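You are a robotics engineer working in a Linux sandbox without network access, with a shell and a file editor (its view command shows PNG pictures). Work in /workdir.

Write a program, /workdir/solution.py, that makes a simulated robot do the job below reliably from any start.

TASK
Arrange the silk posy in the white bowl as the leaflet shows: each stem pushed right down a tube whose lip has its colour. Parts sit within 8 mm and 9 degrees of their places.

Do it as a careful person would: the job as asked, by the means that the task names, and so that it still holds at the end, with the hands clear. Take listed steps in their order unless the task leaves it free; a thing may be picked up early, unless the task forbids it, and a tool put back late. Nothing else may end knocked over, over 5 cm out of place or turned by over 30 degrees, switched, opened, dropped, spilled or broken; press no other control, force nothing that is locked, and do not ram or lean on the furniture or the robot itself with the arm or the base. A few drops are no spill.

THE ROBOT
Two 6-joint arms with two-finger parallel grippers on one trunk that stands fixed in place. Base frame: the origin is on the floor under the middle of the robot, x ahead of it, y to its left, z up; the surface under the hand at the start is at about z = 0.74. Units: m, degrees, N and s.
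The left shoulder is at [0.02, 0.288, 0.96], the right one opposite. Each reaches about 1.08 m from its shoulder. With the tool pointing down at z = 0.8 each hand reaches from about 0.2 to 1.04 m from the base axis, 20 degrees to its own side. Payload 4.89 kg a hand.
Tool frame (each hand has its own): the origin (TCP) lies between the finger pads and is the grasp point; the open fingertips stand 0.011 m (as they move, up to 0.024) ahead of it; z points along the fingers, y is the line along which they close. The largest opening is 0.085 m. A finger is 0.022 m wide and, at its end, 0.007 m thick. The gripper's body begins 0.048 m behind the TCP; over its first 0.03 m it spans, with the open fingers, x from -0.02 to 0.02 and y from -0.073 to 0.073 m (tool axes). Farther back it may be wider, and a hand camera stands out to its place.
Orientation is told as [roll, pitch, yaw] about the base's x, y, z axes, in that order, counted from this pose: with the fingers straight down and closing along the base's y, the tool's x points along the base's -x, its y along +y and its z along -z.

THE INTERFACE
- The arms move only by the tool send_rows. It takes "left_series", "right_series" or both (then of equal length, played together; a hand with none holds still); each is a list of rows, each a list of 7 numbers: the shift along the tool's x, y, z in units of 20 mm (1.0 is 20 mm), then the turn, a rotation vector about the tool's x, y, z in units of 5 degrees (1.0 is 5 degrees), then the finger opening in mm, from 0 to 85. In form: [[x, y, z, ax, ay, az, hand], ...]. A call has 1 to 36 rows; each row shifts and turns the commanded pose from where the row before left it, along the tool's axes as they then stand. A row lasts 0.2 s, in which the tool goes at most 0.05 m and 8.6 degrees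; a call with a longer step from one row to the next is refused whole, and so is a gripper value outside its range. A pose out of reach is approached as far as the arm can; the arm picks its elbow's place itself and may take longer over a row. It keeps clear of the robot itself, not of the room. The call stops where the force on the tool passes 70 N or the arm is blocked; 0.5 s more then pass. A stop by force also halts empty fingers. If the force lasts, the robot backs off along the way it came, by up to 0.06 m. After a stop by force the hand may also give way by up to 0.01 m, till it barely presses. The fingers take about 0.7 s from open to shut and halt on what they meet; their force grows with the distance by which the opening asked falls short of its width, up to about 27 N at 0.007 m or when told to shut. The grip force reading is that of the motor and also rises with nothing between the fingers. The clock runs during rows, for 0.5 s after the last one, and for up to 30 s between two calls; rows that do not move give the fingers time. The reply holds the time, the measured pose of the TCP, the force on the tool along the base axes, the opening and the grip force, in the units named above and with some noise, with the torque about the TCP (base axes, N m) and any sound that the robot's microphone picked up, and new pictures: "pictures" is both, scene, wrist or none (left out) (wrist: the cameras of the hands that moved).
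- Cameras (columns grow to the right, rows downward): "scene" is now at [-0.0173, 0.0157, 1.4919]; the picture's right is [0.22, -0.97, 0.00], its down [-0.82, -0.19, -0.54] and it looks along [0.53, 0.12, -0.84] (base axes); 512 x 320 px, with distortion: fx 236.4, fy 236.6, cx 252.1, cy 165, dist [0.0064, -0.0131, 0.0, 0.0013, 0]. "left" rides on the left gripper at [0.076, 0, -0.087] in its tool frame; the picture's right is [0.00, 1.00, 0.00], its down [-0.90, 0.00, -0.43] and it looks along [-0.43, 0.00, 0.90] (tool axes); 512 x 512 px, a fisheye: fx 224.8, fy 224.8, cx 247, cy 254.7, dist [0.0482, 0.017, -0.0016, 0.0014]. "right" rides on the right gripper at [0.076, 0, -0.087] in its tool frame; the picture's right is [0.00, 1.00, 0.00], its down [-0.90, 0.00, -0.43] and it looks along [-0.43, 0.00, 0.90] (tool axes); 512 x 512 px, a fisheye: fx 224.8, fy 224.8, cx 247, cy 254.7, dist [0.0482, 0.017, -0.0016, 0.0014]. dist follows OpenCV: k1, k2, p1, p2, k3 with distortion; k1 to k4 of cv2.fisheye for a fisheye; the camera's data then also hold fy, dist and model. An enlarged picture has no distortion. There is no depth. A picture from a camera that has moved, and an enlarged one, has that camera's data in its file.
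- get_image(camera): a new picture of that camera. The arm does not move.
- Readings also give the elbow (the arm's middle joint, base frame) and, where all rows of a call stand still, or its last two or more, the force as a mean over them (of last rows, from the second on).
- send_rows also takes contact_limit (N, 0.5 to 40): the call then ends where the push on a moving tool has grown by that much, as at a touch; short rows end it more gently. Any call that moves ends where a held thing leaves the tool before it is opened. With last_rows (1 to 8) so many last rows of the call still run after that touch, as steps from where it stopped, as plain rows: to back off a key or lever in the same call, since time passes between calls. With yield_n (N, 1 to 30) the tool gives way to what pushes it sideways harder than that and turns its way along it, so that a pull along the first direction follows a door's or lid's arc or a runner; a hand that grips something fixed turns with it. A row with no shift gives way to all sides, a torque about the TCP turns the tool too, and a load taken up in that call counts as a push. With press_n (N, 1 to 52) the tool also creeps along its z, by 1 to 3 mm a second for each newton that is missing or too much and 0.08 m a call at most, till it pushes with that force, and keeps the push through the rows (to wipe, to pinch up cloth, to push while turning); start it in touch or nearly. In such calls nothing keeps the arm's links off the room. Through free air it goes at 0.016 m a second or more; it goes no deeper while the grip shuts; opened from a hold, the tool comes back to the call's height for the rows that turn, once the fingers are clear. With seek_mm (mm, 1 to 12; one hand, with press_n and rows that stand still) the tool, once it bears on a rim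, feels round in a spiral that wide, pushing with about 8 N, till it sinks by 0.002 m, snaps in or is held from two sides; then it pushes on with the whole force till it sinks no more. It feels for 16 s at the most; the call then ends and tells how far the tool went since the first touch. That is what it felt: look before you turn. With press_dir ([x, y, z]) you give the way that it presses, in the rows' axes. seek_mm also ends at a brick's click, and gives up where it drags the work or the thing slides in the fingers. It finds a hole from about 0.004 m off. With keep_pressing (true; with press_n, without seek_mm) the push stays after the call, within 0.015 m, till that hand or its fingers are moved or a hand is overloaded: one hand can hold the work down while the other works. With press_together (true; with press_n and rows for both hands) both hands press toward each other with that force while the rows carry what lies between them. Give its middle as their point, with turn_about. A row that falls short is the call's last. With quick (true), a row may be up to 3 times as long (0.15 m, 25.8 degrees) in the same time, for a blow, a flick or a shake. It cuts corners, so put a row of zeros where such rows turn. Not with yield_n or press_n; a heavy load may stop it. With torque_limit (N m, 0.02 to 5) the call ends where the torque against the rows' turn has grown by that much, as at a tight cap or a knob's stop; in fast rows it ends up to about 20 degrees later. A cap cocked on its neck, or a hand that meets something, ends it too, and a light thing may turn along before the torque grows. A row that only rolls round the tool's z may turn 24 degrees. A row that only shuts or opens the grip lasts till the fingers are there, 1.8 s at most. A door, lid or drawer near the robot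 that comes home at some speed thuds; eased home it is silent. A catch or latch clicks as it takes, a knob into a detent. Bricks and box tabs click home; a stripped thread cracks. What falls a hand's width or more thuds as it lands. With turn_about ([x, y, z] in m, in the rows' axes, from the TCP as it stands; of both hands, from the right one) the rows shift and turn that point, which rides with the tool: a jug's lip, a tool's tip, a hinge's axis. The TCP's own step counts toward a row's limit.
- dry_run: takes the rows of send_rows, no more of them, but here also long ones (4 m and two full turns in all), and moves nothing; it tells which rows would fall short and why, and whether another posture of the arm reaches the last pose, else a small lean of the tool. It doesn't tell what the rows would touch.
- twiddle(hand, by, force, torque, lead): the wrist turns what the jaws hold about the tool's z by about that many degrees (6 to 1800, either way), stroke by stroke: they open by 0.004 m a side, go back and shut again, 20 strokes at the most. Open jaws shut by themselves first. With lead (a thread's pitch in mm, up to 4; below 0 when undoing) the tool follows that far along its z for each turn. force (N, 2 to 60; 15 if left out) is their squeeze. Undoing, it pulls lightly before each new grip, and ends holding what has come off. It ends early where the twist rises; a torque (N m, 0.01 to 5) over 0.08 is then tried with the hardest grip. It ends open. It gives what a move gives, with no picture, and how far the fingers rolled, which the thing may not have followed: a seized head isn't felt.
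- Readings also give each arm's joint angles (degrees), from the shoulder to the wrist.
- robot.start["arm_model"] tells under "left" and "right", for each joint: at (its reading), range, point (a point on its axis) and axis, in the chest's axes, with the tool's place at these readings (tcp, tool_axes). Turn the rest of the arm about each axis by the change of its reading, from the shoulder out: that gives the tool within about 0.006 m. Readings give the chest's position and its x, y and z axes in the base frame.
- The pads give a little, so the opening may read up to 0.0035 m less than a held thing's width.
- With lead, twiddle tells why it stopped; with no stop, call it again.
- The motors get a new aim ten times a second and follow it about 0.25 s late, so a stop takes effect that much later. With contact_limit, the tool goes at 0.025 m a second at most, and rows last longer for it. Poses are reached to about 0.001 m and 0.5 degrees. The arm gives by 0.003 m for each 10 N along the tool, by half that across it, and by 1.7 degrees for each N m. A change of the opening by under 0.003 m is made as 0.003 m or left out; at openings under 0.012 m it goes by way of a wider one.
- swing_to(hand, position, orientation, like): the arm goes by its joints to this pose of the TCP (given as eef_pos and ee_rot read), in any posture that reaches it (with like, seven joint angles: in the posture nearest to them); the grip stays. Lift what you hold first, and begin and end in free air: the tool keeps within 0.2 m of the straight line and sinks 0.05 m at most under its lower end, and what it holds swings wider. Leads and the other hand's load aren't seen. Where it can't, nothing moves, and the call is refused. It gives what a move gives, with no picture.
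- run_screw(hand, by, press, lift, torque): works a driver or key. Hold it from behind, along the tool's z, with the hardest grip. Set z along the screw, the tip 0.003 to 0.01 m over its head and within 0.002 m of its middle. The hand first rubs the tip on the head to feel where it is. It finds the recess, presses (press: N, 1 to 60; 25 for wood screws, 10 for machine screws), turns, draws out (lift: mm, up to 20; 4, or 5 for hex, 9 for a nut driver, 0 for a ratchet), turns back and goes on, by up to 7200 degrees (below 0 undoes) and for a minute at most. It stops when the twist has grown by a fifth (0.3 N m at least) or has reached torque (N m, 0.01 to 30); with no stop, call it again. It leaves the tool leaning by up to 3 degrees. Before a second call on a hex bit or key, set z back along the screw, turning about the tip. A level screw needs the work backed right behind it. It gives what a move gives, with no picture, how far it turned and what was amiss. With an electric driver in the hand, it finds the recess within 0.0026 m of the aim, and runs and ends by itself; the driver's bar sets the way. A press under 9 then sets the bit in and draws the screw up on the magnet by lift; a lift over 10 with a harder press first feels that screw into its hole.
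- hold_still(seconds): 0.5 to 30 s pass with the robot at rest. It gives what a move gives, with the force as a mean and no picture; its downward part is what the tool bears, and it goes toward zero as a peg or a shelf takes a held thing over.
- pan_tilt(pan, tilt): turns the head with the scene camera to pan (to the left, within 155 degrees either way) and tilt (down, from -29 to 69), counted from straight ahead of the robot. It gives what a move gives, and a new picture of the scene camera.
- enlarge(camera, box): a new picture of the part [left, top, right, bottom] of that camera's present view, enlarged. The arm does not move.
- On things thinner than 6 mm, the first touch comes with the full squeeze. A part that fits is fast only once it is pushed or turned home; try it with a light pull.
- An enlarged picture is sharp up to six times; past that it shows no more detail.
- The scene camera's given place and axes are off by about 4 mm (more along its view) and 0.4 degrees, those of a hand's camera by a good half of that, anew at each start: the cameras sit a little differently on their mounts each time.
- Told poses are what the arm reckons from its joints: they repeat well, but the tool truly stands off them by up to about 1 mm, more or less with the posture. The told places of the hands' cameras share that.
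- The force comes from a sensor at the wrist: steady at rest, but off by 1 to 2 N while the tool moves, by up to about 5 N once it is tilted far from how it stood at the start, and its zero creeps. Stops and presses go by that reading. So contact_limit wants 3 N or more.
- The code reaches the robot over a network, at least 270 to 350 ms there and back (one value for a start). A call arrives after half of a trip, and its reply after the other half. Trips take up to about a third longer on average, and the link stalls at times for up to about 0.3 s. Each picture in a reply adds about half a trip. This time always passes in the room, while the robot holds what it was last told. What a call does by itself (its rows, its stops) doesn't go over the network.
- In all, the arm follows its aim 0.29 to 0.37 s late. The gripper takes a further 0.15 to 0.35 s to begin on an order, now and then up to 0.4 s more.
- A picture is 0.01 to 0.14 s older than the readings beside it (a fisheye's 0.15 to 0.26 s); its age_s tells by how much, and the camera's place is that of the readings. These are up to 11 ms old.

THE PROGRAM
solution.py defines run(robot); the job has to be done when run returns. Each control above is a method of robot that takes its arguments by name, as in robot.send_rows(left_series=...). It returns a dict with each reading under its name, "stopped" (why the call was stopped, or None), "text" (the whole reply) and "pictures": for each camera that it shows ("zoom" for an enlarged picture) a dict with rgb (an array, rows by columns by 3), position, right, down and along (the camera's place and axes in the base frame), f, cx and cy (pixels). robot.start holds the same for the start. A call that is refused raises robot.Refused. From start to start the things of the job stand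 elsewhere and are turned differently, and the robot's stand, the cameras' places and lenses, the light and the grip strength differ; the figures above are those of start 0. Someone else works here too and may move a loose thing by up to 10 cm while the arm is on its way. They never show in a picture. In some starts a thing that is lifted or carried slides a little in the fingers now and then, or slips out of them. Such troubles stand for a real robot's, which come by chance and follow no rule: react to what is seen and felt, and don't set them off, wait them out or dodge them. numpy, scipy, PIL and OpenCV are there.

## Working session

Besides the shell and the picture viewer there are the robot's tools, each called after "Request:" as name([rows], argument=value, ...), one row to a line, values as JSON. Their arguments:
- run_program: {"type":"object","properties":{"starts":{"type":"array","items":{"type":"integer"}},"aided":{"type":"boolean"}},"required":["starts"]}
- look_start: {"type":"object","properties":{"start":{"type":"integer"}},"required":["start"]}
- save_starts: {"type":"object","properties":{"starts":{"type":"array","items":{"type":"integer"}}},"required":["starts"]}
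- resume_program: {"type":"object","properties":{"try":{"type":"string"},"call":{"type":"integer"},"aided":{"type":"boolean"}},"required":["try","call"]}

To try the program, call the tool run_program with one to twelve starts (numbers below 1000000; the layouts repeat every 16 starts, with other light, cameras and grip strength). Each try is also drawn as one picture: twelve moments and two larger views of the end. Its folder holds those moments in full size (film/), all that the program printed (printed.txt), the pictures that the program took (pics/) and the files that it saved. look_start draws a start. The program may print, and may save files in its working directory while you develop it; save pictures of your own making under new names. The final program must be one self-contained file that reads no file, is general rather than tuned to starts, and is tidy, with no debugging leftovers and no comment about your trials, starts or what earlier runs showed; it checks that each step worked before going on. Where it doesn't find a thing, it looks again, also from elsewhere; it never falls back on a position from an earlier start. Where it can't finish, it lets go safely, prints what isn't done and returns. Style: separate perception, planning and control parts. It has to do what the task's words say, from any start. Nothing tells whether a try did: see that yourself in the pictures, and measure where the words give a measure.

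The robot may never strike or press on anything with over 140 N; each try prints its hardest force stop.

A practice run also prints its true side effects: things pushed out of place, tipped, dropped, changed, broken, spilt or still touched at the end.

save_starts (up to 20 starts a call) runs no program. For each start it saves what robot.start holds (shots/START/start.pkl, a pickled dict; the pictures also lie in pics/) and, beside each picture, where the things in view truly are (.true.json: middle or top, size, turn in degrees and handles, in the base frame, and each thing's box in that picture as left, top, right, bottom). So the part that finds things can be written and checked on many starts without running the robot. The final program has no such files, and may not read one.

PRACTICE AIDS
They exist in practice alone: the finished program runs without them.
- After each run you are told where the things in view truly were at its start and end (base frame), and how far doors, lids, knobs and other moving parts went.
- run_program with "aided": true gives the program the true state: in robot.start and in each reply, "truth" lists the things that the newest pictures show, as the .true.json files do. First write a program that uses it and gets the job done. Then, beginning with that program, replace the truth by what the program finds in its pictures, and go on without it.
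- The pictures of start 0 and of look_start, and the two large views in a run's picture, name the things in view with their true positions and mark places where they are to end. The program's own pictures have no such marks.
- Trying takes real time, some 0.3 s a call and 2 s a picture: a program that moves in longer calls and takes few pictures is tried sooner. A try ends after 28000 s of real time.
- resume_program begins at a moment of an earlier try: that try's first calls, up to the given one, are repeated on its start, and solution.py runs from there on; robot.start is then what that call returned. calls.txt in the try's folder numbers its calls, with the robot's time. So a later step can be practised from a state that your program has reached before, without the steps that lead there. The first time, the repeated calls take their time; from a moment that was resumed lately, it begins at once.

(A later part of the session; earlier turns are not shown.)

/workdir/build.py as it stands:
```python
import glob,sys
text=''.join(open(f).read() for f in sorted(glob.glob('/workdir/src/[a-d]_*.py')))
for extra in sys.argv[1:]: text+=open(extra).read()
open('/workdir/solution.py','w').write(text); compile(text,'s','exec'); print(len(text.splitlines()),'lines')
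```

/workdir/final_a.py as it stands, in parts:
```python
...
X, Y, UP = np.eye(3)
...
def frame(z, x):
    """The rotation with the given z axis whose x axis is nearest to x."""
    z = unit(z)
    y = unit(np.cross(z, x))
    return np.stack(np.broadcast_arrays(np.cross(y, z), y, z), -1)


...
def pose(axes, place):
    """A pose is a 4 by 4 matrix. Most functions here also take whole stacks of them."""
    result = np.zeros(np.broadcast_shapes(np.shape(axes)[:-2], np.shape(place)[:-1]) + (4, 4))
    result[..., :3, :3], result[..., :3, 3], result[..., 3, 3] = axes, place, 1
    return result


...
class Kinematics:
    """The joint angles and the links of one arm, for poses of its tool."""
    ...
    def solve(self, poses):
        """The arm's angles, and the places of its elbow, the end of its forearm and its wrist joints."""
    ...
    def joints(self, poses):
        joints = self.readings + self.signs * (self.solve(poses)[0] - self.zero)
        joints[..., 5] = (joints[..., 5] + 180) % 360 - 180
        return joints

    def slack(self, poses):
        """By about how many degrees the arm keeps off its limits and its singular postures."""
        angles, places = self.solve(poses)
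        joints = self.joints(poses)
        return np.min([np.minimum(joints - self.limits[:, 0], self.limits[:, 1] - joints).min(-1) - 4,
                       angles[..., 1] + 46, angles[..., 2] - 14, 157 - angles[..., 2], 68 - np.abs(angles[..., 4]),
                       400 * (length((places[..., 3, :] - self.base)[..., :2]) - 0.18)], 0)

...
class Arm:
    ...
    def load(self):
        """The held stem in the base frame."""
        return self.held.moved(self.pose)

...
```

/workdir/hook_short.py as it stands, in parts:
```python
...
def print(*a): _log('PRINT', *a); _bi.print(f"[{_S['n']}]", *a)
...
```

```bash
cd /workdir; ls runs/034_start55 | head; wc -l runs/034_start55/calls.txt; sed -n 1,5p runs/034_start55/calls.txt | cut -c1-300; tail -n 90 runs/034_start55/calls.txt | cut -c1-260
```

```text
calls.txt
film
film.png
pics
printed.txt
solution.py
875 runs/034_start55/calls.txt
1 2.6 s send_rows
2 5.8 s send_rows
3 6.2 s enlarge
4 8.6 s send_rows
5 8.9 s enlarge
786 1916.7 s send_rows
787 1919.9 s send_rows
788 1920.3 s enlarge
789 1923.5 s send_rows
790 1925.1 s send_rows
791 1925.5 s enlarge
792 1929.1 s send_rows
793 1929.5 s enlarge
794 1945.9 s send_rows
795 1951.1 s send_rows
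796 1952.3 s send_rows
797 1957.5 s send_rows
798 1959.0 s send_rows
799 1959.4 s enlarge
800 1961.8 s send_rows
801 1962.1 s enlarge
802 1964.5 s send_rows
803 1964.8 s enlarge
804 1967.4 s send_rows
805 1967.7 s enlarge
806 1970.1 s send_rows
807 1970.4 s enlarge
808 1972.8 s send_rows
809 1973.2 s enlarge
810 1976.1 s send_rows
811 1978.5 s send_rows
812 1978.9 s enlarge
813 1981.2 s send_rows
814 1981.6 s enlarge
815 1984.0 s send_rows
816 1984.3 s enlarge
817 1986.7 s send_rows
818 1987.0 s enlarge
819 1989.5 s send_rows
820 1989.8 s enlarge
821 1992.2 s send_rows
822 1992.6 s enlarge
823 2022.0 s send_rows
824 2025.9 s send_rows
825 2026.3 s enlarge
826 2029.2 s send_rows
827 2029.6 s enlarge
828 2032.8 s send_rows
829 2033.2 s enlarge
830 2052.8 s send_rows
831 2054.0 s send_rows
832 2055.8 s send_rows
833 2056.9 s send_rows
834 2058.2 s send_rows
835 2059.3 s send_rows
836 2060.6 s send_rows
837 2061.7 s send_rows
838 2063.0 s send_rows
839 2064.2 s send_rows
840 2065.4 s send_rows
841 2066.6 s send_rows
842 2067.8 s send_rows
843 2069.0 s send_rows
844 2070.2 s send_rows
845 2071.4 s send_rows
846 2072.6 s send_rows
847 2073.8 s send_rows
848 2075.0 s send_rows
849 2076.2 s send_rows
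850 2077.4 s send_rows
851 2078.6 s send_rows
852 2079.8 s send_rows
853 2081.0 s send_rows
854 2082.2 s send_rows
855 2083.4 s send_rows
856 2084.7 s send_rows
857 2085.8 s send_rows
858 2087.1 s send_rows
859 2088.2 s send_rows
860 2089.5 s send_rows
861 2090.7 s send_rows
862 2091.9 s send_rows
863 2093.1 s send_rows
864 2094.3 s send_rows
865 2095.5 s send_rows
866 2096.7 s send_rows
867 2097.9 s send_rows
868 2099.2 s send_rows
869 2100.4 s send_rows
870 2101.7 s send_rows
871 2102.8 s send_rows
872 2104.1 s send_rows
873 2105.2 s send_rows
874 2106.4 s send_rows
875 2107.6 s send_rows
```

View /workdir/runs/034_start55/film.png

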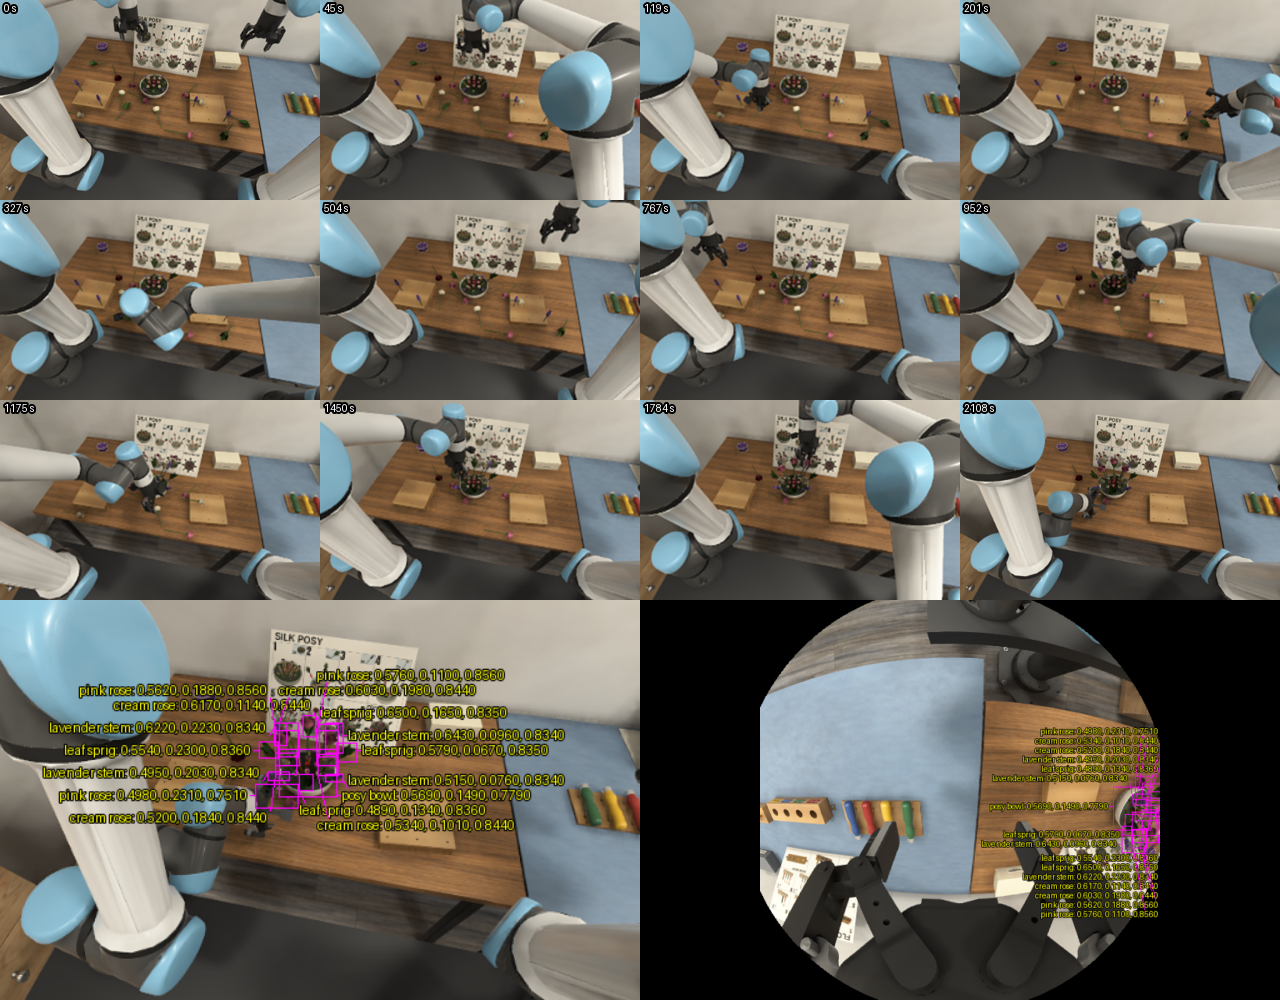

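```bash
cd /workdir && export OMP_NUM_THREADS=1 && python3 verify.py 034_start48 034_start49 034_start50 034_start51 034_start52 034_start53 034_start54 2>&1 | tail; python3 - <<'EOF'
L=[l.split() for l in open('/workdir/runs/034_start55/calls.txt')]
s=''.join({'send_rows':'s','enlarge':'E','hold_still':'h'}[l[3]] for l in L)
import re
for m in re.finditer(r'(s+E){12,}',s): print(m.start()+1,m.end(),L[m.start()][1],m.group())
EOF
cat > dbg.py <<'EOF'


def run(robot):
    s = robot.start
    print(s["text"][:1500])
EOF
python3 build.py dbg.py
```

```text
034_start48 | [0.5   0.176] | pin 7.7,+0.6 r17 | pin 4.2,+1.2 r18 | pin 4.9,+0.8 r18 | pin 6.4,+1.3 r18 | red 5.5,+7.6 r21
034_start49 | [0.519 0.15 ] | pin 6.1,-0.6 r17 | pin 4.7,-0.1 r17 | pin 5.0,+0.5 r17 | pin 7.2,-0.4 r17 | red 6.6,+7.1 r21
034_start50 | [0.552 0.175] | pin 6.7,+0.4 r17 | pin 5.0,+0.7 r18 | pin 4.6,+2.2 r18 | pin 7.7,+0.5 r17 | red 2.4,+12.0 r22
034_start51 | [0.578 0.103] | pin 6.1,-0.0 r17 | pin 7.0,+1.1 r18 | pin 5.4,+1.6 r18 | pin 3.0,+1.0 r18 | red 2.7,+13.3 r22
034_start52 | [0.594 0.115] | pin 6.3,-0.9 r18 | pin 7.1,-1.5 r18 | pin 5.5,-2.0 r18 | pin 5.8,-2.0 r17 | red 3.8,+11.1 r22
034_start53 | [0.551 0.173] | pin 7.0,-0.4 r17 | pin 6.5,+1.1 r18 | pin 7.2,-1.0 r18 | pin 4.0,-0.1 r18 | red 5.0,+10.9 r22
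034_start54 | [0.537 0.137] | pin 4.8,+1.4 r18 | pin 5.9,+0.9 r18 | pin 8.5,+2.4 r18 | pin 7.9,+2.6 r18 | red 3.9,+9.1 r21
1 49 2.6 ssEsEsEsEsEsEssEsEsEsEsEsEsEsEsEsEssEsEsEsEsEsEsE
195 234 454.5 sssssssEsEsEsEsEsEssEsEsEsEsEsEssEsssEsE
742 829 1783.9 sssssssEssEsEsEsssssEsEsEsEsEsEssEsEsEsEsEsEssEssEsEsssssEsEsEsEsEsEssEsEsEsEsEsEssEsEsE
1895 lines
```

Request:
resume_program(try="034_start55", call=830)

```text
start 55: the program ran to its end; ended at 2053 s after 0 calls; force stops 0; side effects: none; picture: runs/035_start55/film.png
truly, at the start (base frame, m): posy bowl middle [0.57, 0.149, 0.779], turned -81.0 degrees; leaf sprig middle [0.711, 0.554, 0.752], turned -164.0 degrees; leaf sprig middle [0.375, -0.263, 0.75], turned -126.0 degrees; leaf sprig middle [0.393, 0.285, 0.75], turned 64.0 degrees; leaf sprig middle [0.45, -0.318, 0.75], turned 154.0 degrees; lavender stem middle [0.391, 0.394, 0.808], turned -90.0 degrees; lavender stem middle [0.42, -0.237, 0.808], turned 5.0 degrees; lavender stem middle [0.463, 0.544, 0.808], turned 90.0 degrees; lavender stem middle [0.476, -0.084, 0.808], turned -177.0 degrees; cream rose middle [0.456, 0.317, 0.751], turned 97.0 degrees; cream rose middle [0.511, -0.075, 0.78], turned -25.0 degrees; cream rose middle [0.328, 0.541, 0.751], turned -3.0 degrees; cream rose middle [0.389, 0.088, 0.752], turned 116.0 degrees; pink rose middle [0.498, 0.231, 0.751], turned 160.0 degrees; pink rose middle [0.323, -0.023, 0.751], turned -2.0 degrees; pink rose middle [0.626, 0.289, 0.752], turned -80.0 degrees
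truly, at the end (base frame, m): posy bowl middle [0.569, 0.149, 0.779], turned -81.0 degrees; leaf sprig middle [0.554, 0.23, 0.836], turned -177.0 degrees; leaf sprig middle [0.489, 0.134, 0.836], turned -87.0 degrees; leaf sprig middle [0.65, 0.165, 0.835], turned 68.0 degrees; leaf sprig middle [0.579, 0.067, 0.835], turned -140.0 degrees; lavender stem middle [0.495, 0.203, 0.834], turned -90.0 degrees; lavender stem middle [0.643, 0.096, 0.834], turned 61.0 degrees; lavender stem middle [0.622, 0.223, 0.834], turned -170.0 degrees; lavender stem middle [0.515, 0.076, 0.834], turned 175.0 degrees; cream rose middle [0.617, 0.114, 0.844], turned -44.0 degrees; cream rose middle [0.52, 0.184, 0.844], turned -119.0 degrees; cream rose middle [0.534, 0.101, 0.844], turned -72.0 degrees; cream rose middle [0.603, 0.198, 0.844], turned -117.0 degrees; pink rose middle [0.498, 0.231, 0.751], turned 160.0 degrees; pink rose middle [0.562, 0.188, 0.856], turned -30.0 degrees; pink rose middle [0.576, 0.11, 0.856], turned -164.0 degrees
t: 2052.8
left_eef_pos: [0.4005, 0.2009, 0.8331]
left_ee_rot: [-36.8, 7.3, 80.0]
left_contact_force: [2.4, 0.5, 2.4]
left_moment: [0.07, 0.5, -0.09]
left_finger_gap: 0.0036
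left_finger_force: 0.1
left_joint angles: [9.6, 20.8, 0.0, 159.7, 217.5, 83.9, 94.1]
left_elbow: [0.208, 0.388, 1.357]
left hand out of reach, approached as far as the arm can: row 9 (row 9: the arm would meet the robot's body; short by 0.006 m and 7.0 degrees)
right_eef_pos: [0.4194, -0.4994, 1.0806]
right_ee_rot: [0.1, -0.1, 0.1]
right_contact_force: [1.2, 0.5, 1.1]
right_moment: [-0.07, 0.2, 0.01]
right_finger_gap: 0.0848
right_finger_force: 0.0
right_joint angles: [-33.9, -20.3, 0.0, 115.6, 95.2, 89.9, -33.9]
right_elbow: [-0.0591, -0.3318, 1.3589]
left joints allow a turn about the tool's z of: [270.0, -80.0]
chest position: [0.0001, 0.0002, 0.9598]
chest axes: [[1.0, 0.0, 0.0], [0.0, 1.0, 0.0], [0.0, 0.0, 1.0]]
head pan, tilt: [11.0, 55.5]
```

View /tmp/ends.png

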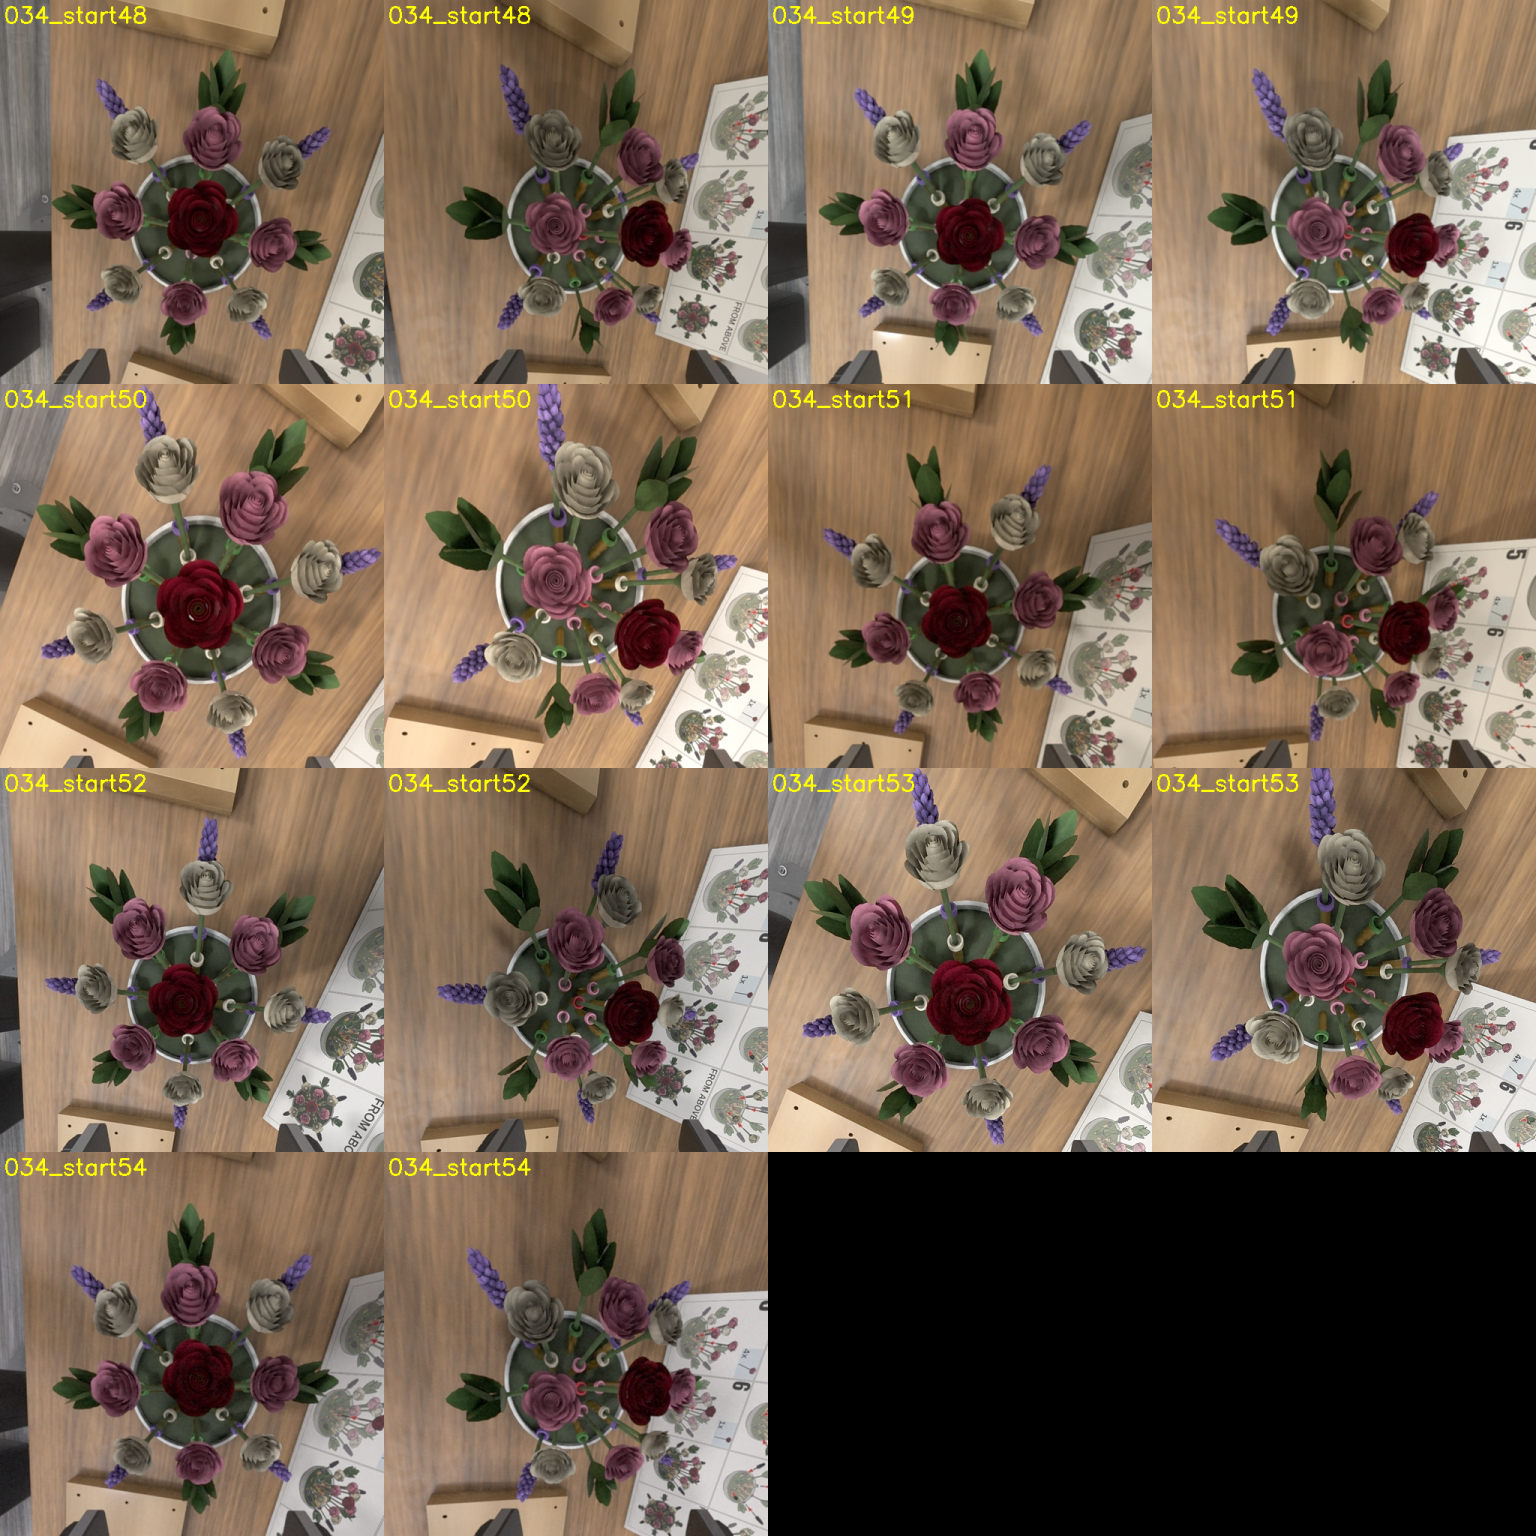

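```bash
cd /workdir && cp final_a.py solution.py && export OMP_NUM_THREADS=1 && cat dev.py | head -60 && grep -ln dry_run *.py && python3 - <<'EOF'
import dev
from dev import *
st=pickle.load(open('shots/7/start.pkl','rb'))
print(st['arm_model']['left'])
K=Kinematics(st['arm_model']['left'],np.array(st['chest position']))
P=pose(Rotation.from_euler('xyz',[-36.8,7.3,80.0],degrees=True).as_matrix()@frame(-UP,-X),np.array([0.4005,0.2009,0.8331]))
print(K.joints(P).round(1),K.solve(P)[0].round(1),K.solve(P)[1].round(3),K.slack(P),K.base,K.upper,K.fore,K.hand,K.link,K.offset)
EOF
```

```text
import glob,pickle,time,sys
for f in sorted(glob.glob('/workdir/src/[a-d]_*.py')): exec(compile(open(f).read(),f,'exec'))
def load(s):
    log=pickle.load(open(f'/workdir/data/survey{s}.pkl','rb')); cams={k:Camera() for k in ('left','right')}
    for k in cams: cams[k].cast=colour_cast([r['pictures']['zoom'] for n,r in log if n=='survey' and r['side']==k])
    V={'survey':[],'calib':[]}
    for n,r in log:
        v=View(r['pictures']['zoom'],cams[r['side']]); v.rgb=r['pictures']['zoom']['rgb']; v.side=r['side']; V[n].append(v)
    truth={}
    for n,r in log:
        for t in r['truth']: truth[(t['name'],tuple(t['centre']))]=t
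    return V['survey'],V['calib'],cams,list(truth.values())
def loadc(s):
    S,C,cams,T=load(s); b,c,_=pickle.load(open('/workdir/data/calib.pkl','rb'))[s]
    for k in cams: cams[k].shift,cams[k].twist=c[k]
    for v in S+C: v.remount()
    return S,C,Bowl(**b),T
COL={LEAF:(0,255,0),LAVENDER:(255,0,200),CREAM:(0,255,255),PINK:(255,160,255),RED:(0,0,255)}
def draw(v,stems,scale=1):
    im=cv2.resize(v.rgb[...,::-1],None,fx=scale,fy=scale,interpolation=cv2.INTER_CUBIC)
    for st in stems:
        uv=np.round(((v.project(st.at(np.array([0,st.kind.bare,st.kind.head,st.kind.length])))+.5)*scale-.5)*16).astype(int)
        if np.abs(uv).max()>3e4*scale: continue
        cv2.line(im,tuple(uv[0]),tuple(uv[3]),COL[st.kind],1,cv2.LINE_AA,4)
        for p in uv: cv2.circle(im,tuple(p),24,(255,255,255),-1,cv2.LINE_AA,4)
        cv2.putText(im,f'{st.score:.2f}',tuple(uv[2]//16+[8,-8]),0,.4,(255,255,0))
    return im
def scene_of(s):
    d=pickle.load(open(f'/workdir/data/scene{s}.pkl','rb'))
    sc=Scene(Bowl(**d['bowl']),Placed(**d['leaflet']),[Placed(**b) for b in d['blocks']],[Stem(KINDS[k],t,a,c) for k,t,a,c in d['stems']])
    sc.table=d["table"]; sc.clutter=d.get("clutter")
    return sc,d
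def topmap(sc,wood=None,k=600):
    W,H=int(1.4*k),int(.8*k); px=lambda p:(int((.84-p[1])*k),int((.96-p[0])*k))
    im=np.zeros((H,W,3),np.uint8)
    if wood is not None: im[:]=cv2.resize((wood[::-1,::-1]*70).astype(np.uint8),(W,H))[...,None]
    for b in sc.blocks: cv2.polylines(im,[np.array([px(b.centre+heading(b.yaw+45+a)*BLOCK_HALF*2**.5) for a in (0,90,180,270)])],True,(80,160,220))
    cv2.circle(im,px(sc.bowl.centre),int(k*BOWL_RADIUS),(255,255,255))
    l=sc.leaflet; cv2.line(im,px(l.centre+heading(l.yaw+90)*.213),px(l.centre-heading(l.yaw+90)*.213),(255,255,255))
    for st in sc.loose+[sc.bowl.seated(i) for i in sc.filled]:
        for c,r in zip(*st.spheres()): cv2.circle(im,px(c),max(1,int(r*k)),COL[st.kind],1)
        if st.tip[2]>.756 or (st.head[2]>.772 and not st.is_upright): cv2.putText(im,f'{(st.tip[2]-TABLE)*1000:.0f}/{(st.head[2]-TABLE)*1000:.0f}',px(st.head),0,.35,(255,255,0))
    return im
class FakeArm:
    def __init__(s,st,side):
        s.side=side; s.kinematics=Kinematics(st['arm_model'][side],np.array(st['chest position'])); s.gap=.085; s.held=None
        s.rest=pose(frame(-UP,-X),[.42,.62 if side=='left' else -.5,1.08]); s.pose=s.rest
def arms_of(s):
    st=pickle.load(open(f'/workdir/shots/{s}/start.pkl','rb')); A=[FakeArm(st,k) for k in ('left','right')]; A[0].mate,A[1].mate=A[1],A[0]; return A
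exp5.py
x1.py
x2.py
{'at': [11.49, 5.43, 0.0, 106.01, 111.42, 90.0, 11.51], 'range': [[-170.0, 170.0], [-95.0, 112.0], [0.0, 0.0], [2.0, 164.0], [-66.0, 273.0], [-170.0, 170.0], [-175.0, 175.0]], 'point': [[0.06, 0.42, 0.0], [0.0325, 0.2848, 0.0], [0.0325, 0.2848, 0.0], [0.098, 0.4051, 0.4231], [0.4556, 0.3324, 0.2798], [0.4303, 0.208, 0.2798], [0.5282, 0.1881, 0.1798]], 'axis': [[0.0, 0.0, -1.0], [0.1992, 0.98, 0.0], [0.0, 0.0, 0.0], [0.1992, 0.98, 0.0], [-0.1992, -0.98, 0.0], [0.98, -0.1992, -0.0002], [0.0002, 0.0, 1.0]], 'slides': [False, False, False, False, False, False, False], 'tcp': [0.5282, 0.1881, 0.0378], 'tool_axes': [[-1.0, -0.0003, 0.0002], [-0.0003, 1.0, 0.0], [-0.0002, 0.0, -1.0]]}
[  9.6  20.9 159.7 217.5  83.9  94. ] [  -9.6   20.8  159.7 -127.5   -6.1  -94. ] [[0.209 0.395 1.357]
 [0.206 0.396 0.965]
 [0.183 0.264 0.965]
 [0.262 0.25  1.025]] -2.701892113073683 [0.0601 0.4202 0.96  ] 0.4250249357885347 0.39205909510679027 0.24198042 0.09994948063299049 -0.13398691950006716
```

```bash
cd /workdir && sed -n 725,800p runs/034_start55/calls.txt | awk '{printf "%s:%s:%s  ", $1,$2,substr($4,1,1)} NR%8==0{print ""}'; echo; ls runs/034_start55/pics | tail -130 | grep png | tr '\n' ' '; cat runs/034_start55/pics/$(ls runs/034_start55/pics | grep json | tail -1); cat hook.py; cat hook_short.py; sed -n 1,40p x2.py
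```

```text
725:1748.9:e  726:1751.3:s  727:1752.6:s  728:1756.2:s  729:1758.3:s  730:1760.3:s  731:1762.5:s  732:1764.9:s  
733:1766.2:h  734:1766.6:e  735:1767.2:e  736:1771.3:s  737:1774.4:s  738:1777.0:s  739:1779.2:s  740:1780.5:h  
741:1780.9:e  742:1783.9:s  743:1785.9:s  744:1790.0:s  745:1792.9:s  746:1794.3:s  747:1796.2:s  748:1798.8:s  
749:1799.4:e  750:1812.2:s  751:1816.0:s  752:1816.4:e  753:1819.4:s  754:1819.7:e  755:1821.9:s  756:1822.3:e  
757:1843.2:s  758:1848.0:s  759:1849.1:s  760:1853.9:s  761:1855.9:s  762:1856.3:e  763:1858.7:s  764:1859.0:e  
765:1861.4:s  766:1861.8:e  767:1864.4:s  768:1864.8:e  769:1867.3:s  770:1867.7:e  771:1870.0:s  772:1870.4:e  
773:1873.5:s  774:1875.7:s  775:1876.1:e  776:1878.5:s  777:1878.8:e  778:1881.2:s  779:1881.6:e  780:1884.0:s  
781:1884.4:e  782:1886.7:s  783:1887.1:e  784:1889.5:s  785:1889.8:e  786:1916.7:s  787:1919.9:s  788:1920.3:e  
789:1923.5:s  790:1925.1:s  791:1925.5:e  792:1929.1:s  793:1929.5:e  794:1945.9:s  795:1951.1:s  796:1952.3:s  
797:1957.5:s  798:1959.0:s  799:1959.4:e  800:1961.8:s  
652_zoom.png 661_zoom.png 662_zoom.png 668_zoom.png 677_zoom.png 680_zoom.png 682_zoom.png 684_zoom.png 697_zoom.png 698_zoom.png 707_zoom.png 708_zoom.png 714_zoom.png 722_zoom.png 725_zoom.png 727_zoom.png 730_zoom.png 742_zoom.png 743_zoom.png 752_zoom.png 753_zoom.png 759_zoom.png 768_zoom.png 771_zoom.png 773_zoom.png 775_zoom.png 787_zoom.png 788_zoom.png 797_zoom.png 798_zoom.png 804_zoom.png 813_zoom.png 816_zoom.png 818_zoom.png 820_zoom.png 826_zoom.png 828_zoom.png 830_zoom.png 832_zoom.png 834_zoom.png 836_zoom.png 839_zoom.png 842_zoom.png 844_zoom.png 846_zoom.png 848_zoom.png 850_zoom.png 853_zoom.png 856_zoom.png 858_zoom.png 864_zoom.png 866_zoom.png 868_zoom.png 870_zoom.png 872_zoom.png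 874_zoom.png 878_zoom.png 880_zoom.png 882_zoom.png 884_zoom.png 886_zoom.png 888_zoom.png 891_zoom.png 893_zoom.png 895_zoom.png {"position": [0.4216, 0.1595, 0.958], "right": [-0.5775, -0.6841, -0.4455], "down": [-0.8141, 0.5227, 0.2528], "along": [0.0599, 0.5088, -0.8588], "f": 502.1, "cx": 210.4, "cy": 482.5, "age_s": 0.214}

# ---- dev hook ----
import pickle as _pk, time as _time, traceback as _tb, builtins as _bi
_LOG = open('dev.txt', 'w', buffering=1); _EV = []; _S = dict(t=0, n=0, pic=None, truth=[], F=None)
def _log(*a): _bi.print(f"[{_S['n']:4d} {_S['t']:6.1f}]", *a, file=_LOG)
def print(*a): _log('PRINT', *a); _bi.print(f"[{_S['n']}]", *a)
def _st(x): return x and (KINDS.index(x.kind), x.tip.copy(), x.axis.copy(), x.score)
def _state(f):
    sc = f.scene
    return dict(bowl=sc.bowl and vars(sc.bowl).copy(), leaflet=sc.leaflet and vars(sc.leaflet).copy(), blocks=[vars(b).copy() for b in sc.blocks], loose=[_st(x) for x in sc.loose], filled=set(sc.filled),
                arms=[dict(pose=a.pose, opening=a.opening, asked=a.asked, held=_st(a.held), cam=vars(a.camera).copy()) for a in f.arms])
class _Robot:
    def __init__(s, r): s.r = r; s.start = r.start; s.Refused = r.Refused
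    def __getattr__(s, k):
        def call(**kw):
            rep = getattr(s.r, k)(**kw); _S['n'] += 1; _S['t'] = rep.get('t', _S['t']); _S['rep'] = rep
            if rep.get('stopped') and 'as much as was asked' not in rep['stopped']: _log('   stop:', rep['stopped'][:200])
            for w in ('short', 'sound', 'microphone', 'thud'):
                if w in rep['text'][:rep['text'].find('truth')]: i = rep['text'].find(w); _log('   TEXT', rep['text'][max(0, i - 60):i + 160].replace('\n', ' ')); break
            if k == 'enlarge': _S['truth'] = rep.get('truth', [])
            return rep
        return call
def _mm(v): return np.round(np.array(v) * 1000, 1).tolist()
def _hold(h):
    sl = np.degrees(np.arctan2(-h.axis[0], -h.axis[2])); pl = place_held(h)
    return f'pl {pl*1000:.1f} sl {sl:.1f} side {np.degrees(np.arcsin(h.axis[1])):.1f} at {_mm(h.at(pl))} score {h.score:.2f}'
def _true(x):
    c = x.at(x.kind.length / 2); ts = [np.array(t['centre']) - c for t in _S['truth'] if t['name'] == x.kind.name]
    e = min(ts, key=length, default=None)
    return '' if e is None or length(e) > .04 else f'truth-me {_mm(e)} along {e@x.axis*1000:.1f}'
def _wrap(cls, name, before=None, after=None):
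    old = getattr(cls, name) if cls else globals()[name]
    def new(*a, **k):
        c = before(*a, **k) if before else None
        r = old(*a, **k)
        if after: after(r, c, *a, **k)
        return r
    setattr(cls, name, new) if cls else globals().__setitem__(name, new)
def _save(): _pk.dump(_EV, open('events.pkl', 'wb'))
def _ev(tag, **k): _EV.append(dict(tag=tag, n=_S['n'], state=_state(_S['F']), truth=_S['truth'], **k))
_wrap(Arm, 'follow', None, lambda r, c, a, p, **k: (not k and a.distance_to(p[-1]) > .004) and _log('  off goal', a.side, r, _mm(a.pose[:3, 3] - p[-1][:3, 3]), p[-1][:3, 3].round(2)))
def _look(r, c, f, arm, *a): r.n = _S['n']; r.side = arm.side; _ev('look', side=arm.side)
_wrap(Florist, 'look', None, _look)
def _stock(r, c, f):
    sc = f.scene; _log('STOCK', np.round(list(vars(sc.bowl).values()), 4), 'blocks', len(sc.blocks), *[f'{x.kind.name[:4]} {x.score:.2f}' for x in sc.loose]); _ev('stock', table=sc.table, clutter=sc.clutter)
_wrap(Florist, 'take_stock', None, _stock)
_wrap(None, 'measure_stem', None, lambda r, c, v, x, sc: (_log('  stem', x.kind.name, x.head.round(3), 'NONE' if r is None else f'score {r.score:.2f} dtip {_mm(r.tip-x.tip)} dhead {_mm(r.head-x.head)} z {_mm([r.tip[2]-TABLE, r.head[2]-TABLE])} {_true(r)}'), _ev('stem', views=[w.n for w in v], before=_st(x), after=_st(r))))
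_wrap(None, 'measure_held', None, lambda r, c, v, x: (_log('  held', 'NONE' if r is None else f'score {r.score:.2f} dtip {_mm(r.tip-x.tip)} dhead {_mm(r.head-x.head)} {_true(r)}'), _ev('held', views=[w.n for w in v], before=_st(x), after=_st(r))))
_wrap(Florist, 'measure_hold', None, lambda r, c, f, a: _log('  hold', a.side, _hold(a.held), 'gap', a.opening, '' if a.knows_hold else 'UNKNOWN'))
_wrap(Florist, 'grip', lambda f, g: _log('GRIP', g.arm.side, g.stem.kind.name, g.stem.head.round(3), _hold(g.stem.moved(np.linalg.inv(g.pose))), f'gap {g.gap} cost {g.cost:.1f} tilt {tilt(g.pose):.0f}'), lambda r, c, f, g: _log('  got', r, g.arm.opening))
def _tipe(a, g):
    if not a.held: return ''
    e = a.load.tip - a.held.moved(g).tip; ax = a.load.axis; return f'tip off {length(np.cross(e, ax))*1000:.1f}'
_wrap(Arm, 'touches', None, lambda r, c, a, g, *x, **k: _log('  feel', a.side, r, f'left {a.distance_to(g)*1000:.1f}', _tipe(a, g), _S['rep'][a.side + '_contact_force'], a.opening))
_wrap(Arm, 'move', None, lambda r, c, a, g, *x: x == (0.003,) and _log('  pre', _tipe(a, g)))
_wrap(None, 'is_seated', None, lambda r, c, v, x: (r or _log('  NOT SEATED', x.kind.name, len(v), _true(x)), _ev('seated', views=[w.n for w in v], stem=_st(x), ok=r)))
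_wrap(None, 'refine_bowl', None, lambda r, c, v, b: _log('  bowl', r and (_mm([r.x - b.x, r.y - b.y]), round(float(r.yaw - b.yaw), 1)), [len(sight_lips(w, r or b)) for w in v]))
_wrap(None, 'plan_insertion', None, lambda r, c, a, h, sc: a.held is h and _log('INSERT', a.side, r and (r[0], int(r[1]))))
_wrap(Florist, 'insert', None, lambda r, c, f, a, o: (_log('  inserted', r, len(f.scene.filled), 'aside', o, 'gap', a.opening), _ev('insert', ok=r), _save()))
_wrap(Florist, 'push', lambda f, g: _log('PUSH', g.arm.side, g.stem.kind.name, g.stem.head.round(3), g.away.round(2), f'cost {g.cost:.1f} tilt {tilt(g.pose):.0f}'))
_wrap(Arm, 'weigh', None, lambda r, c, a: _log('  weigh', round(r, 2)))
_wrap(Florist, 'put_down', lambda f, a: _log('PUT DOWN', a.side))
def run(robot):
    t0 = _time.time(); f = _S['F'] = Florist(_Robot(robot))
    try: _bi.print('done', f.arrange()); f.withdraw()
    except Exception: _log(_tb.format_exc()); _bi.print('CRASH', _tb.format_exc()[-300:])
    _ev('end'); _save(); _bi.print('filled', len(f.scene.filled), 't', _S['t'], 'real', round(_time.time() - t0), 'cpu', round(_time.process_time()), 'MB', __import__('resource').getrusage(0).ru_maxrss >> 10)


# ---- dev hook ----
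import pickle as _pk, time as _time, traceback as _tb, builtins as _bi
_LOG = open('dev.txt', 'w', buffering=1); _EV = []; _S = dict(t=0, n=0, pic=None, truth=[], F=None)
def _log(*a): _bi.print(f"[{_S['n']:4d} {_S['t']:6.1f}]", *a, file=_LOG)
def print(*a): _log('PRINT', *a); _bi.print(f"[{_S['n']}]", *a)
def _st(x): return x and (KINDS.index(x.kind), x.tip.copy(), x.axis.copy(), x.score)
def _state(f):
    sc = f.scene
    return dict(bowl=sc.bowl and vars(sc.bowl).copy(), leaflet=sc.leaflet and vars(sc.leaflet).copy(), blocks=[vars(b).copy() for b in sc.blocks], loose=[_st(x) for x in sc.loose], filled=set(sc.filled),
                arms=[dict(pose=a.pose, opening=a.opening, asked=a.asked, held=_st(a.held), cam=vars(a.camera).copy()) for a in f.arms])
class _Robot:
    def __init__(s, r): s.r = r; s.start = r.start; s.Refused = r.Refused
    def __getattr__(s, k):
        def call(**kw):
            rep = getattr(s.r, k)(**kw); _S['n'] += 1; _S['t'] = rep.get('t', _S['t']); _S['rep'] = rep
            if rep.get('stopped') and 'as much as was asked' not in rep['stopped']: _log('   stop:', rep['stopped'][:200])
            for w in ('short', 'sound', 'microphone', 'thud'):
                if w in rep['text'][:rep['text'].find('truth')]: i = rep['text'].find(w); _log('   TEXT', rep['text'][max(0, i - 60):i + 160].replace('\n', ' ')); break
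            if k == 'enlarge': _S['truth'] = rep.get('truth', [])
            return rep
        return call
def _mm(v): return np.round(np.array(v) * 1000, 1).tolist()
def _hold(h):
    sl = np.degrees(np.arctan2(-h.axis[0], -h.axis[2])); pl = place_held(h)
    return f'pl {pl*1000:.1f} sl {sl:.1f} side {np.degrees(np.arcsin(h.axis[1])):.1f} at {_mm(h.at(pl))} score {h.score:.2f}'
def _true(x):
    c = x.at(x.kind.length / 2); ts = [np.array(t['centre']) - c for t in _S['truth'] if t['name'] == x.kind.name]
    e = min(ts, key=length, default=None)
    return '' if e is None or length(e) > .04 else f'truth-me {_mm(e)} along {e@x.axis*1000:.1f}'
def _wrap(cls, name, before=None, after=None):
    old = getattr(cls, name) if cls else globals()[name]
    def new(*a, **k):
        c = before(*a, **k) if before else None
        r = old(*a, **k)
        if after: after(r, c, *a, **k)
        return r
    setattr(cls, name, new) if cls else globals().__setitem__(name, new)
def _save(): _pk.dump(_EV, open('events.pkl', 'wb'))
def _ev(tag, **k): _EV.append(dict(tag=tag, n=_S['n'], state=_state(_S['F']), truth=_S['truth'], **k))
_wrap(Arm, 'follow', None, lambda r, c, a, p, **k: (not k and a.distance_to(p[-1]) > .004) and _log('  off goal', a.side, r, _mm(a.pose[:3, 3] - p[-1][:3, 3]), p[-1][:3, 3].round(2)))
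def _look(r, c, f, arm, *a): r.n = _S['n']; r.side = arm.side; _ev('look', side=arm.side)
_wrap(Florist, 'look', None, _look)
def _stock(r, c, f):
    sc = f.scene; _log('STOCK', np.round(list(vars(sc.bowl).values()), 4), 'blocks', len(sc.blocks), *[f'{x.kind.name[:4]} {x.score:.2f}' for x in sc.loose]); _ev('stock', table=sc.table, clutter=sc.clutter)
_wrap(Florist, 'take_stock', None, _stock)
_wrap(None, 'measure_stem', None, lambda r, c, v, x, sc: (_log('  stem', x.kind.name, x.head.round(3), 'NONE' if r is None else f'score {r.score:.2f} dtip {_mm(r.tip-x.tip)} dhead {_mm(r.head-x.head)} z {_mm([r.tip[2]-TABLE, r.head[2]-TABLE])} {_true(r)}'), _ev('stem', views=[w.n for w in v], before=_st(x), after=_st(r))))
_wrap(None, 'measure_held', None, lambda r, c, v, x: (_log('  held', 'NONE' if r is None else f'score {r.score:.2f} dtip {_mm(r.tip-x.tip)} dhead {_mm(r.head-x.head)} {_true(r)}'), _ev('held', views=[w.n for w in v], before=_st(x), after=_st(r))))
_wrap(Florist, 'measure_hold', None, lambda r, c, f, a: _log('  hold', a.side, _hold(a.held), 'gap', a.opening, '' if a.knows_hold else 'UNKNOWN'))
_wrap(Florist, 'grip', lambda f, g: _log('GRIP', g.arm.side, g.stem.kind.name, g.stem.head.round(3), _hold(g.stem.moved(np.linalg.inv(g.pose))), f'gap {g.gap} cost {g.cost:.1f} tilt {tilt(g.pose):.0f}'), lambda r, c, f, g: _log('  got', r, g.arm.opening))
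def _tipe(a, g):
    if not a.held: return ''
    e = a.load.tip - a.held.moved(g).tip; ax = a.load.axis; return f'tip off {length(np.cross(e, ax))*1000:.1f}'
_wrap(Arm, 'touches', None, lambda r, c, a, g, *x, **k: _log('  feel', a.side, r, f'left {a.distance_to(g)*1000:.1f}', _tipe(a, g), _S['rep'][a.side + '_contact_force'], a.opening))
_wrap(Arm, 'move', None, lambda r, c, a, g, *x: x == (0.003,) and _log('  pre', _tipe(a, g)))
_wrap(None, 'is_seated', None, lambda r, c, v, x: (r or _log('  NOT SEATED', x.kind.name, len(v), _true(x)), _ev('seated', views=[w.n for w in v], stem=_st(x), ok=r)))
_wrap(None, 'refine_bowl', None, lambda r, c, v, b: _log('  bowl', r and (_mm([r.x - b.x, r.y - b.y]), round(float(r.yaw - b.yaw), 1)), [len(sight_lips(w, r or b)) for w in v]))
_wrap(None, 'plan_insertion', None, lambda r, c, a, h, sc: a.held is h and _log('INSERT', a.side, r and (r[0], int(r[1]))))
_wrap(Florist, 'insert', None, lambda r, c, f, a, o: (_log('  inserted', r, len(f.scene.filled), 'aside', o, 'gap', a.opening), _ev('insert', ok=r), _save()))
_wrap(Florist, 'push', lambda f, g: _log('PUSH', g.arm.side, g.stem.kind.name, g.stem.head.round(3), g.away.round(2), f'cost {g.cost:.1f} tilt {tilt(g.pose):.0f}'))
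_wrap(Arm, 'weigh', None, lambda r, c, a: _log('  weigh', round(r, 2)))
_wrap(Florist, 'put_down', lambda f, a: _log('PUT DOWN', a.side))
def run(robot):
    t0 = _time.time(); f = _S['F'] = Florist(_Robot(robot))
    try: _bi.print('done', f.arrange()); f.withdraw()
    except Exception: _log(_tb.format_exc()); _bi.print('CRASH', _tb.format_exc()[-300:])
    _ev('end'); _save(); _bi.print('filled', len(f.scene.filled), 't', _S['t'], 'real', round(_time.time() - t0), 'cpu', round(_time.process_time()), 'MB', __import__('resource').getrusage(0).ru_maxrss >> 10)

def run(robot):
    f = _S['F'] = Florist(_Robot(robot)); f.take_stock()
    for i in range(4):
        try: f.place_next()
        except Trouble as t: print(t); f.free_hands(); f.take_stock()
    f.withdraw(); _ev('end'); _save()

def rows_of(a, b):
    s = np.linalg.inv(a) @ b
    return [[*map(float, s[:3, 3] / 0.02), *map(float, Rotation.from_matrix(s[:3, :3]).as_rotvec(degrees=True) / 5), 85.0]]
def run(robot):
    import pickle, os
    f = Florist(robot); L, R = f.arms; out = []
    L.move(L.rest); R.move(R.rest); rng = np.random.default_rng(int(L.kinematics.readings[0] * 100) % 1000); Z = [[0, 0, 0, 0, 0, 0, 85.0]]
    def rand(arm, place):
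        for _ in range(50):
            z = turn(heading(rng.uniform(0, 360)), rng.uniform(0, 58)) @ -UP
            p = pose(frame(z, -X) @ turn(UP, rng.uniform(-120, 120)), place)
            if arm.kinematics.slack(p) > 3: return p
    while len(out) < 700:
        a, b = (L, R) if rng.random() < .5 else (R, L)
        place = np.array([rng.uniform(.3, .62), rng.uniform(-.35, .42), rng.uniform(.82, 1.05)])
        if rng.random() < .25: pa = a.pose; pb = rand(b, np.array([rng.uniform(.2, .45), np.sign(a.rest[1, 3]) * rng.uniform(.15, .45), rng.uniform(.8, 1.1)]))
        else: pa = rand(a, place); pb = rand(b, place + unit(rng.normal(size=3) * [1, 1, .4]) * rng.uniform(.05, .25))
        if pa is None or pb is None: continue
        r = robot.dry_run(**{a.side + '_series': rows_of(a.pose, pa) + Z, b.side + '_series': Z + rows_of(b.pose, pb)})
        out.append((a.side, pa, b.pose, pb, r['text']))
    pickle.dump(out, open('dry.pkl', 'wb'))
```

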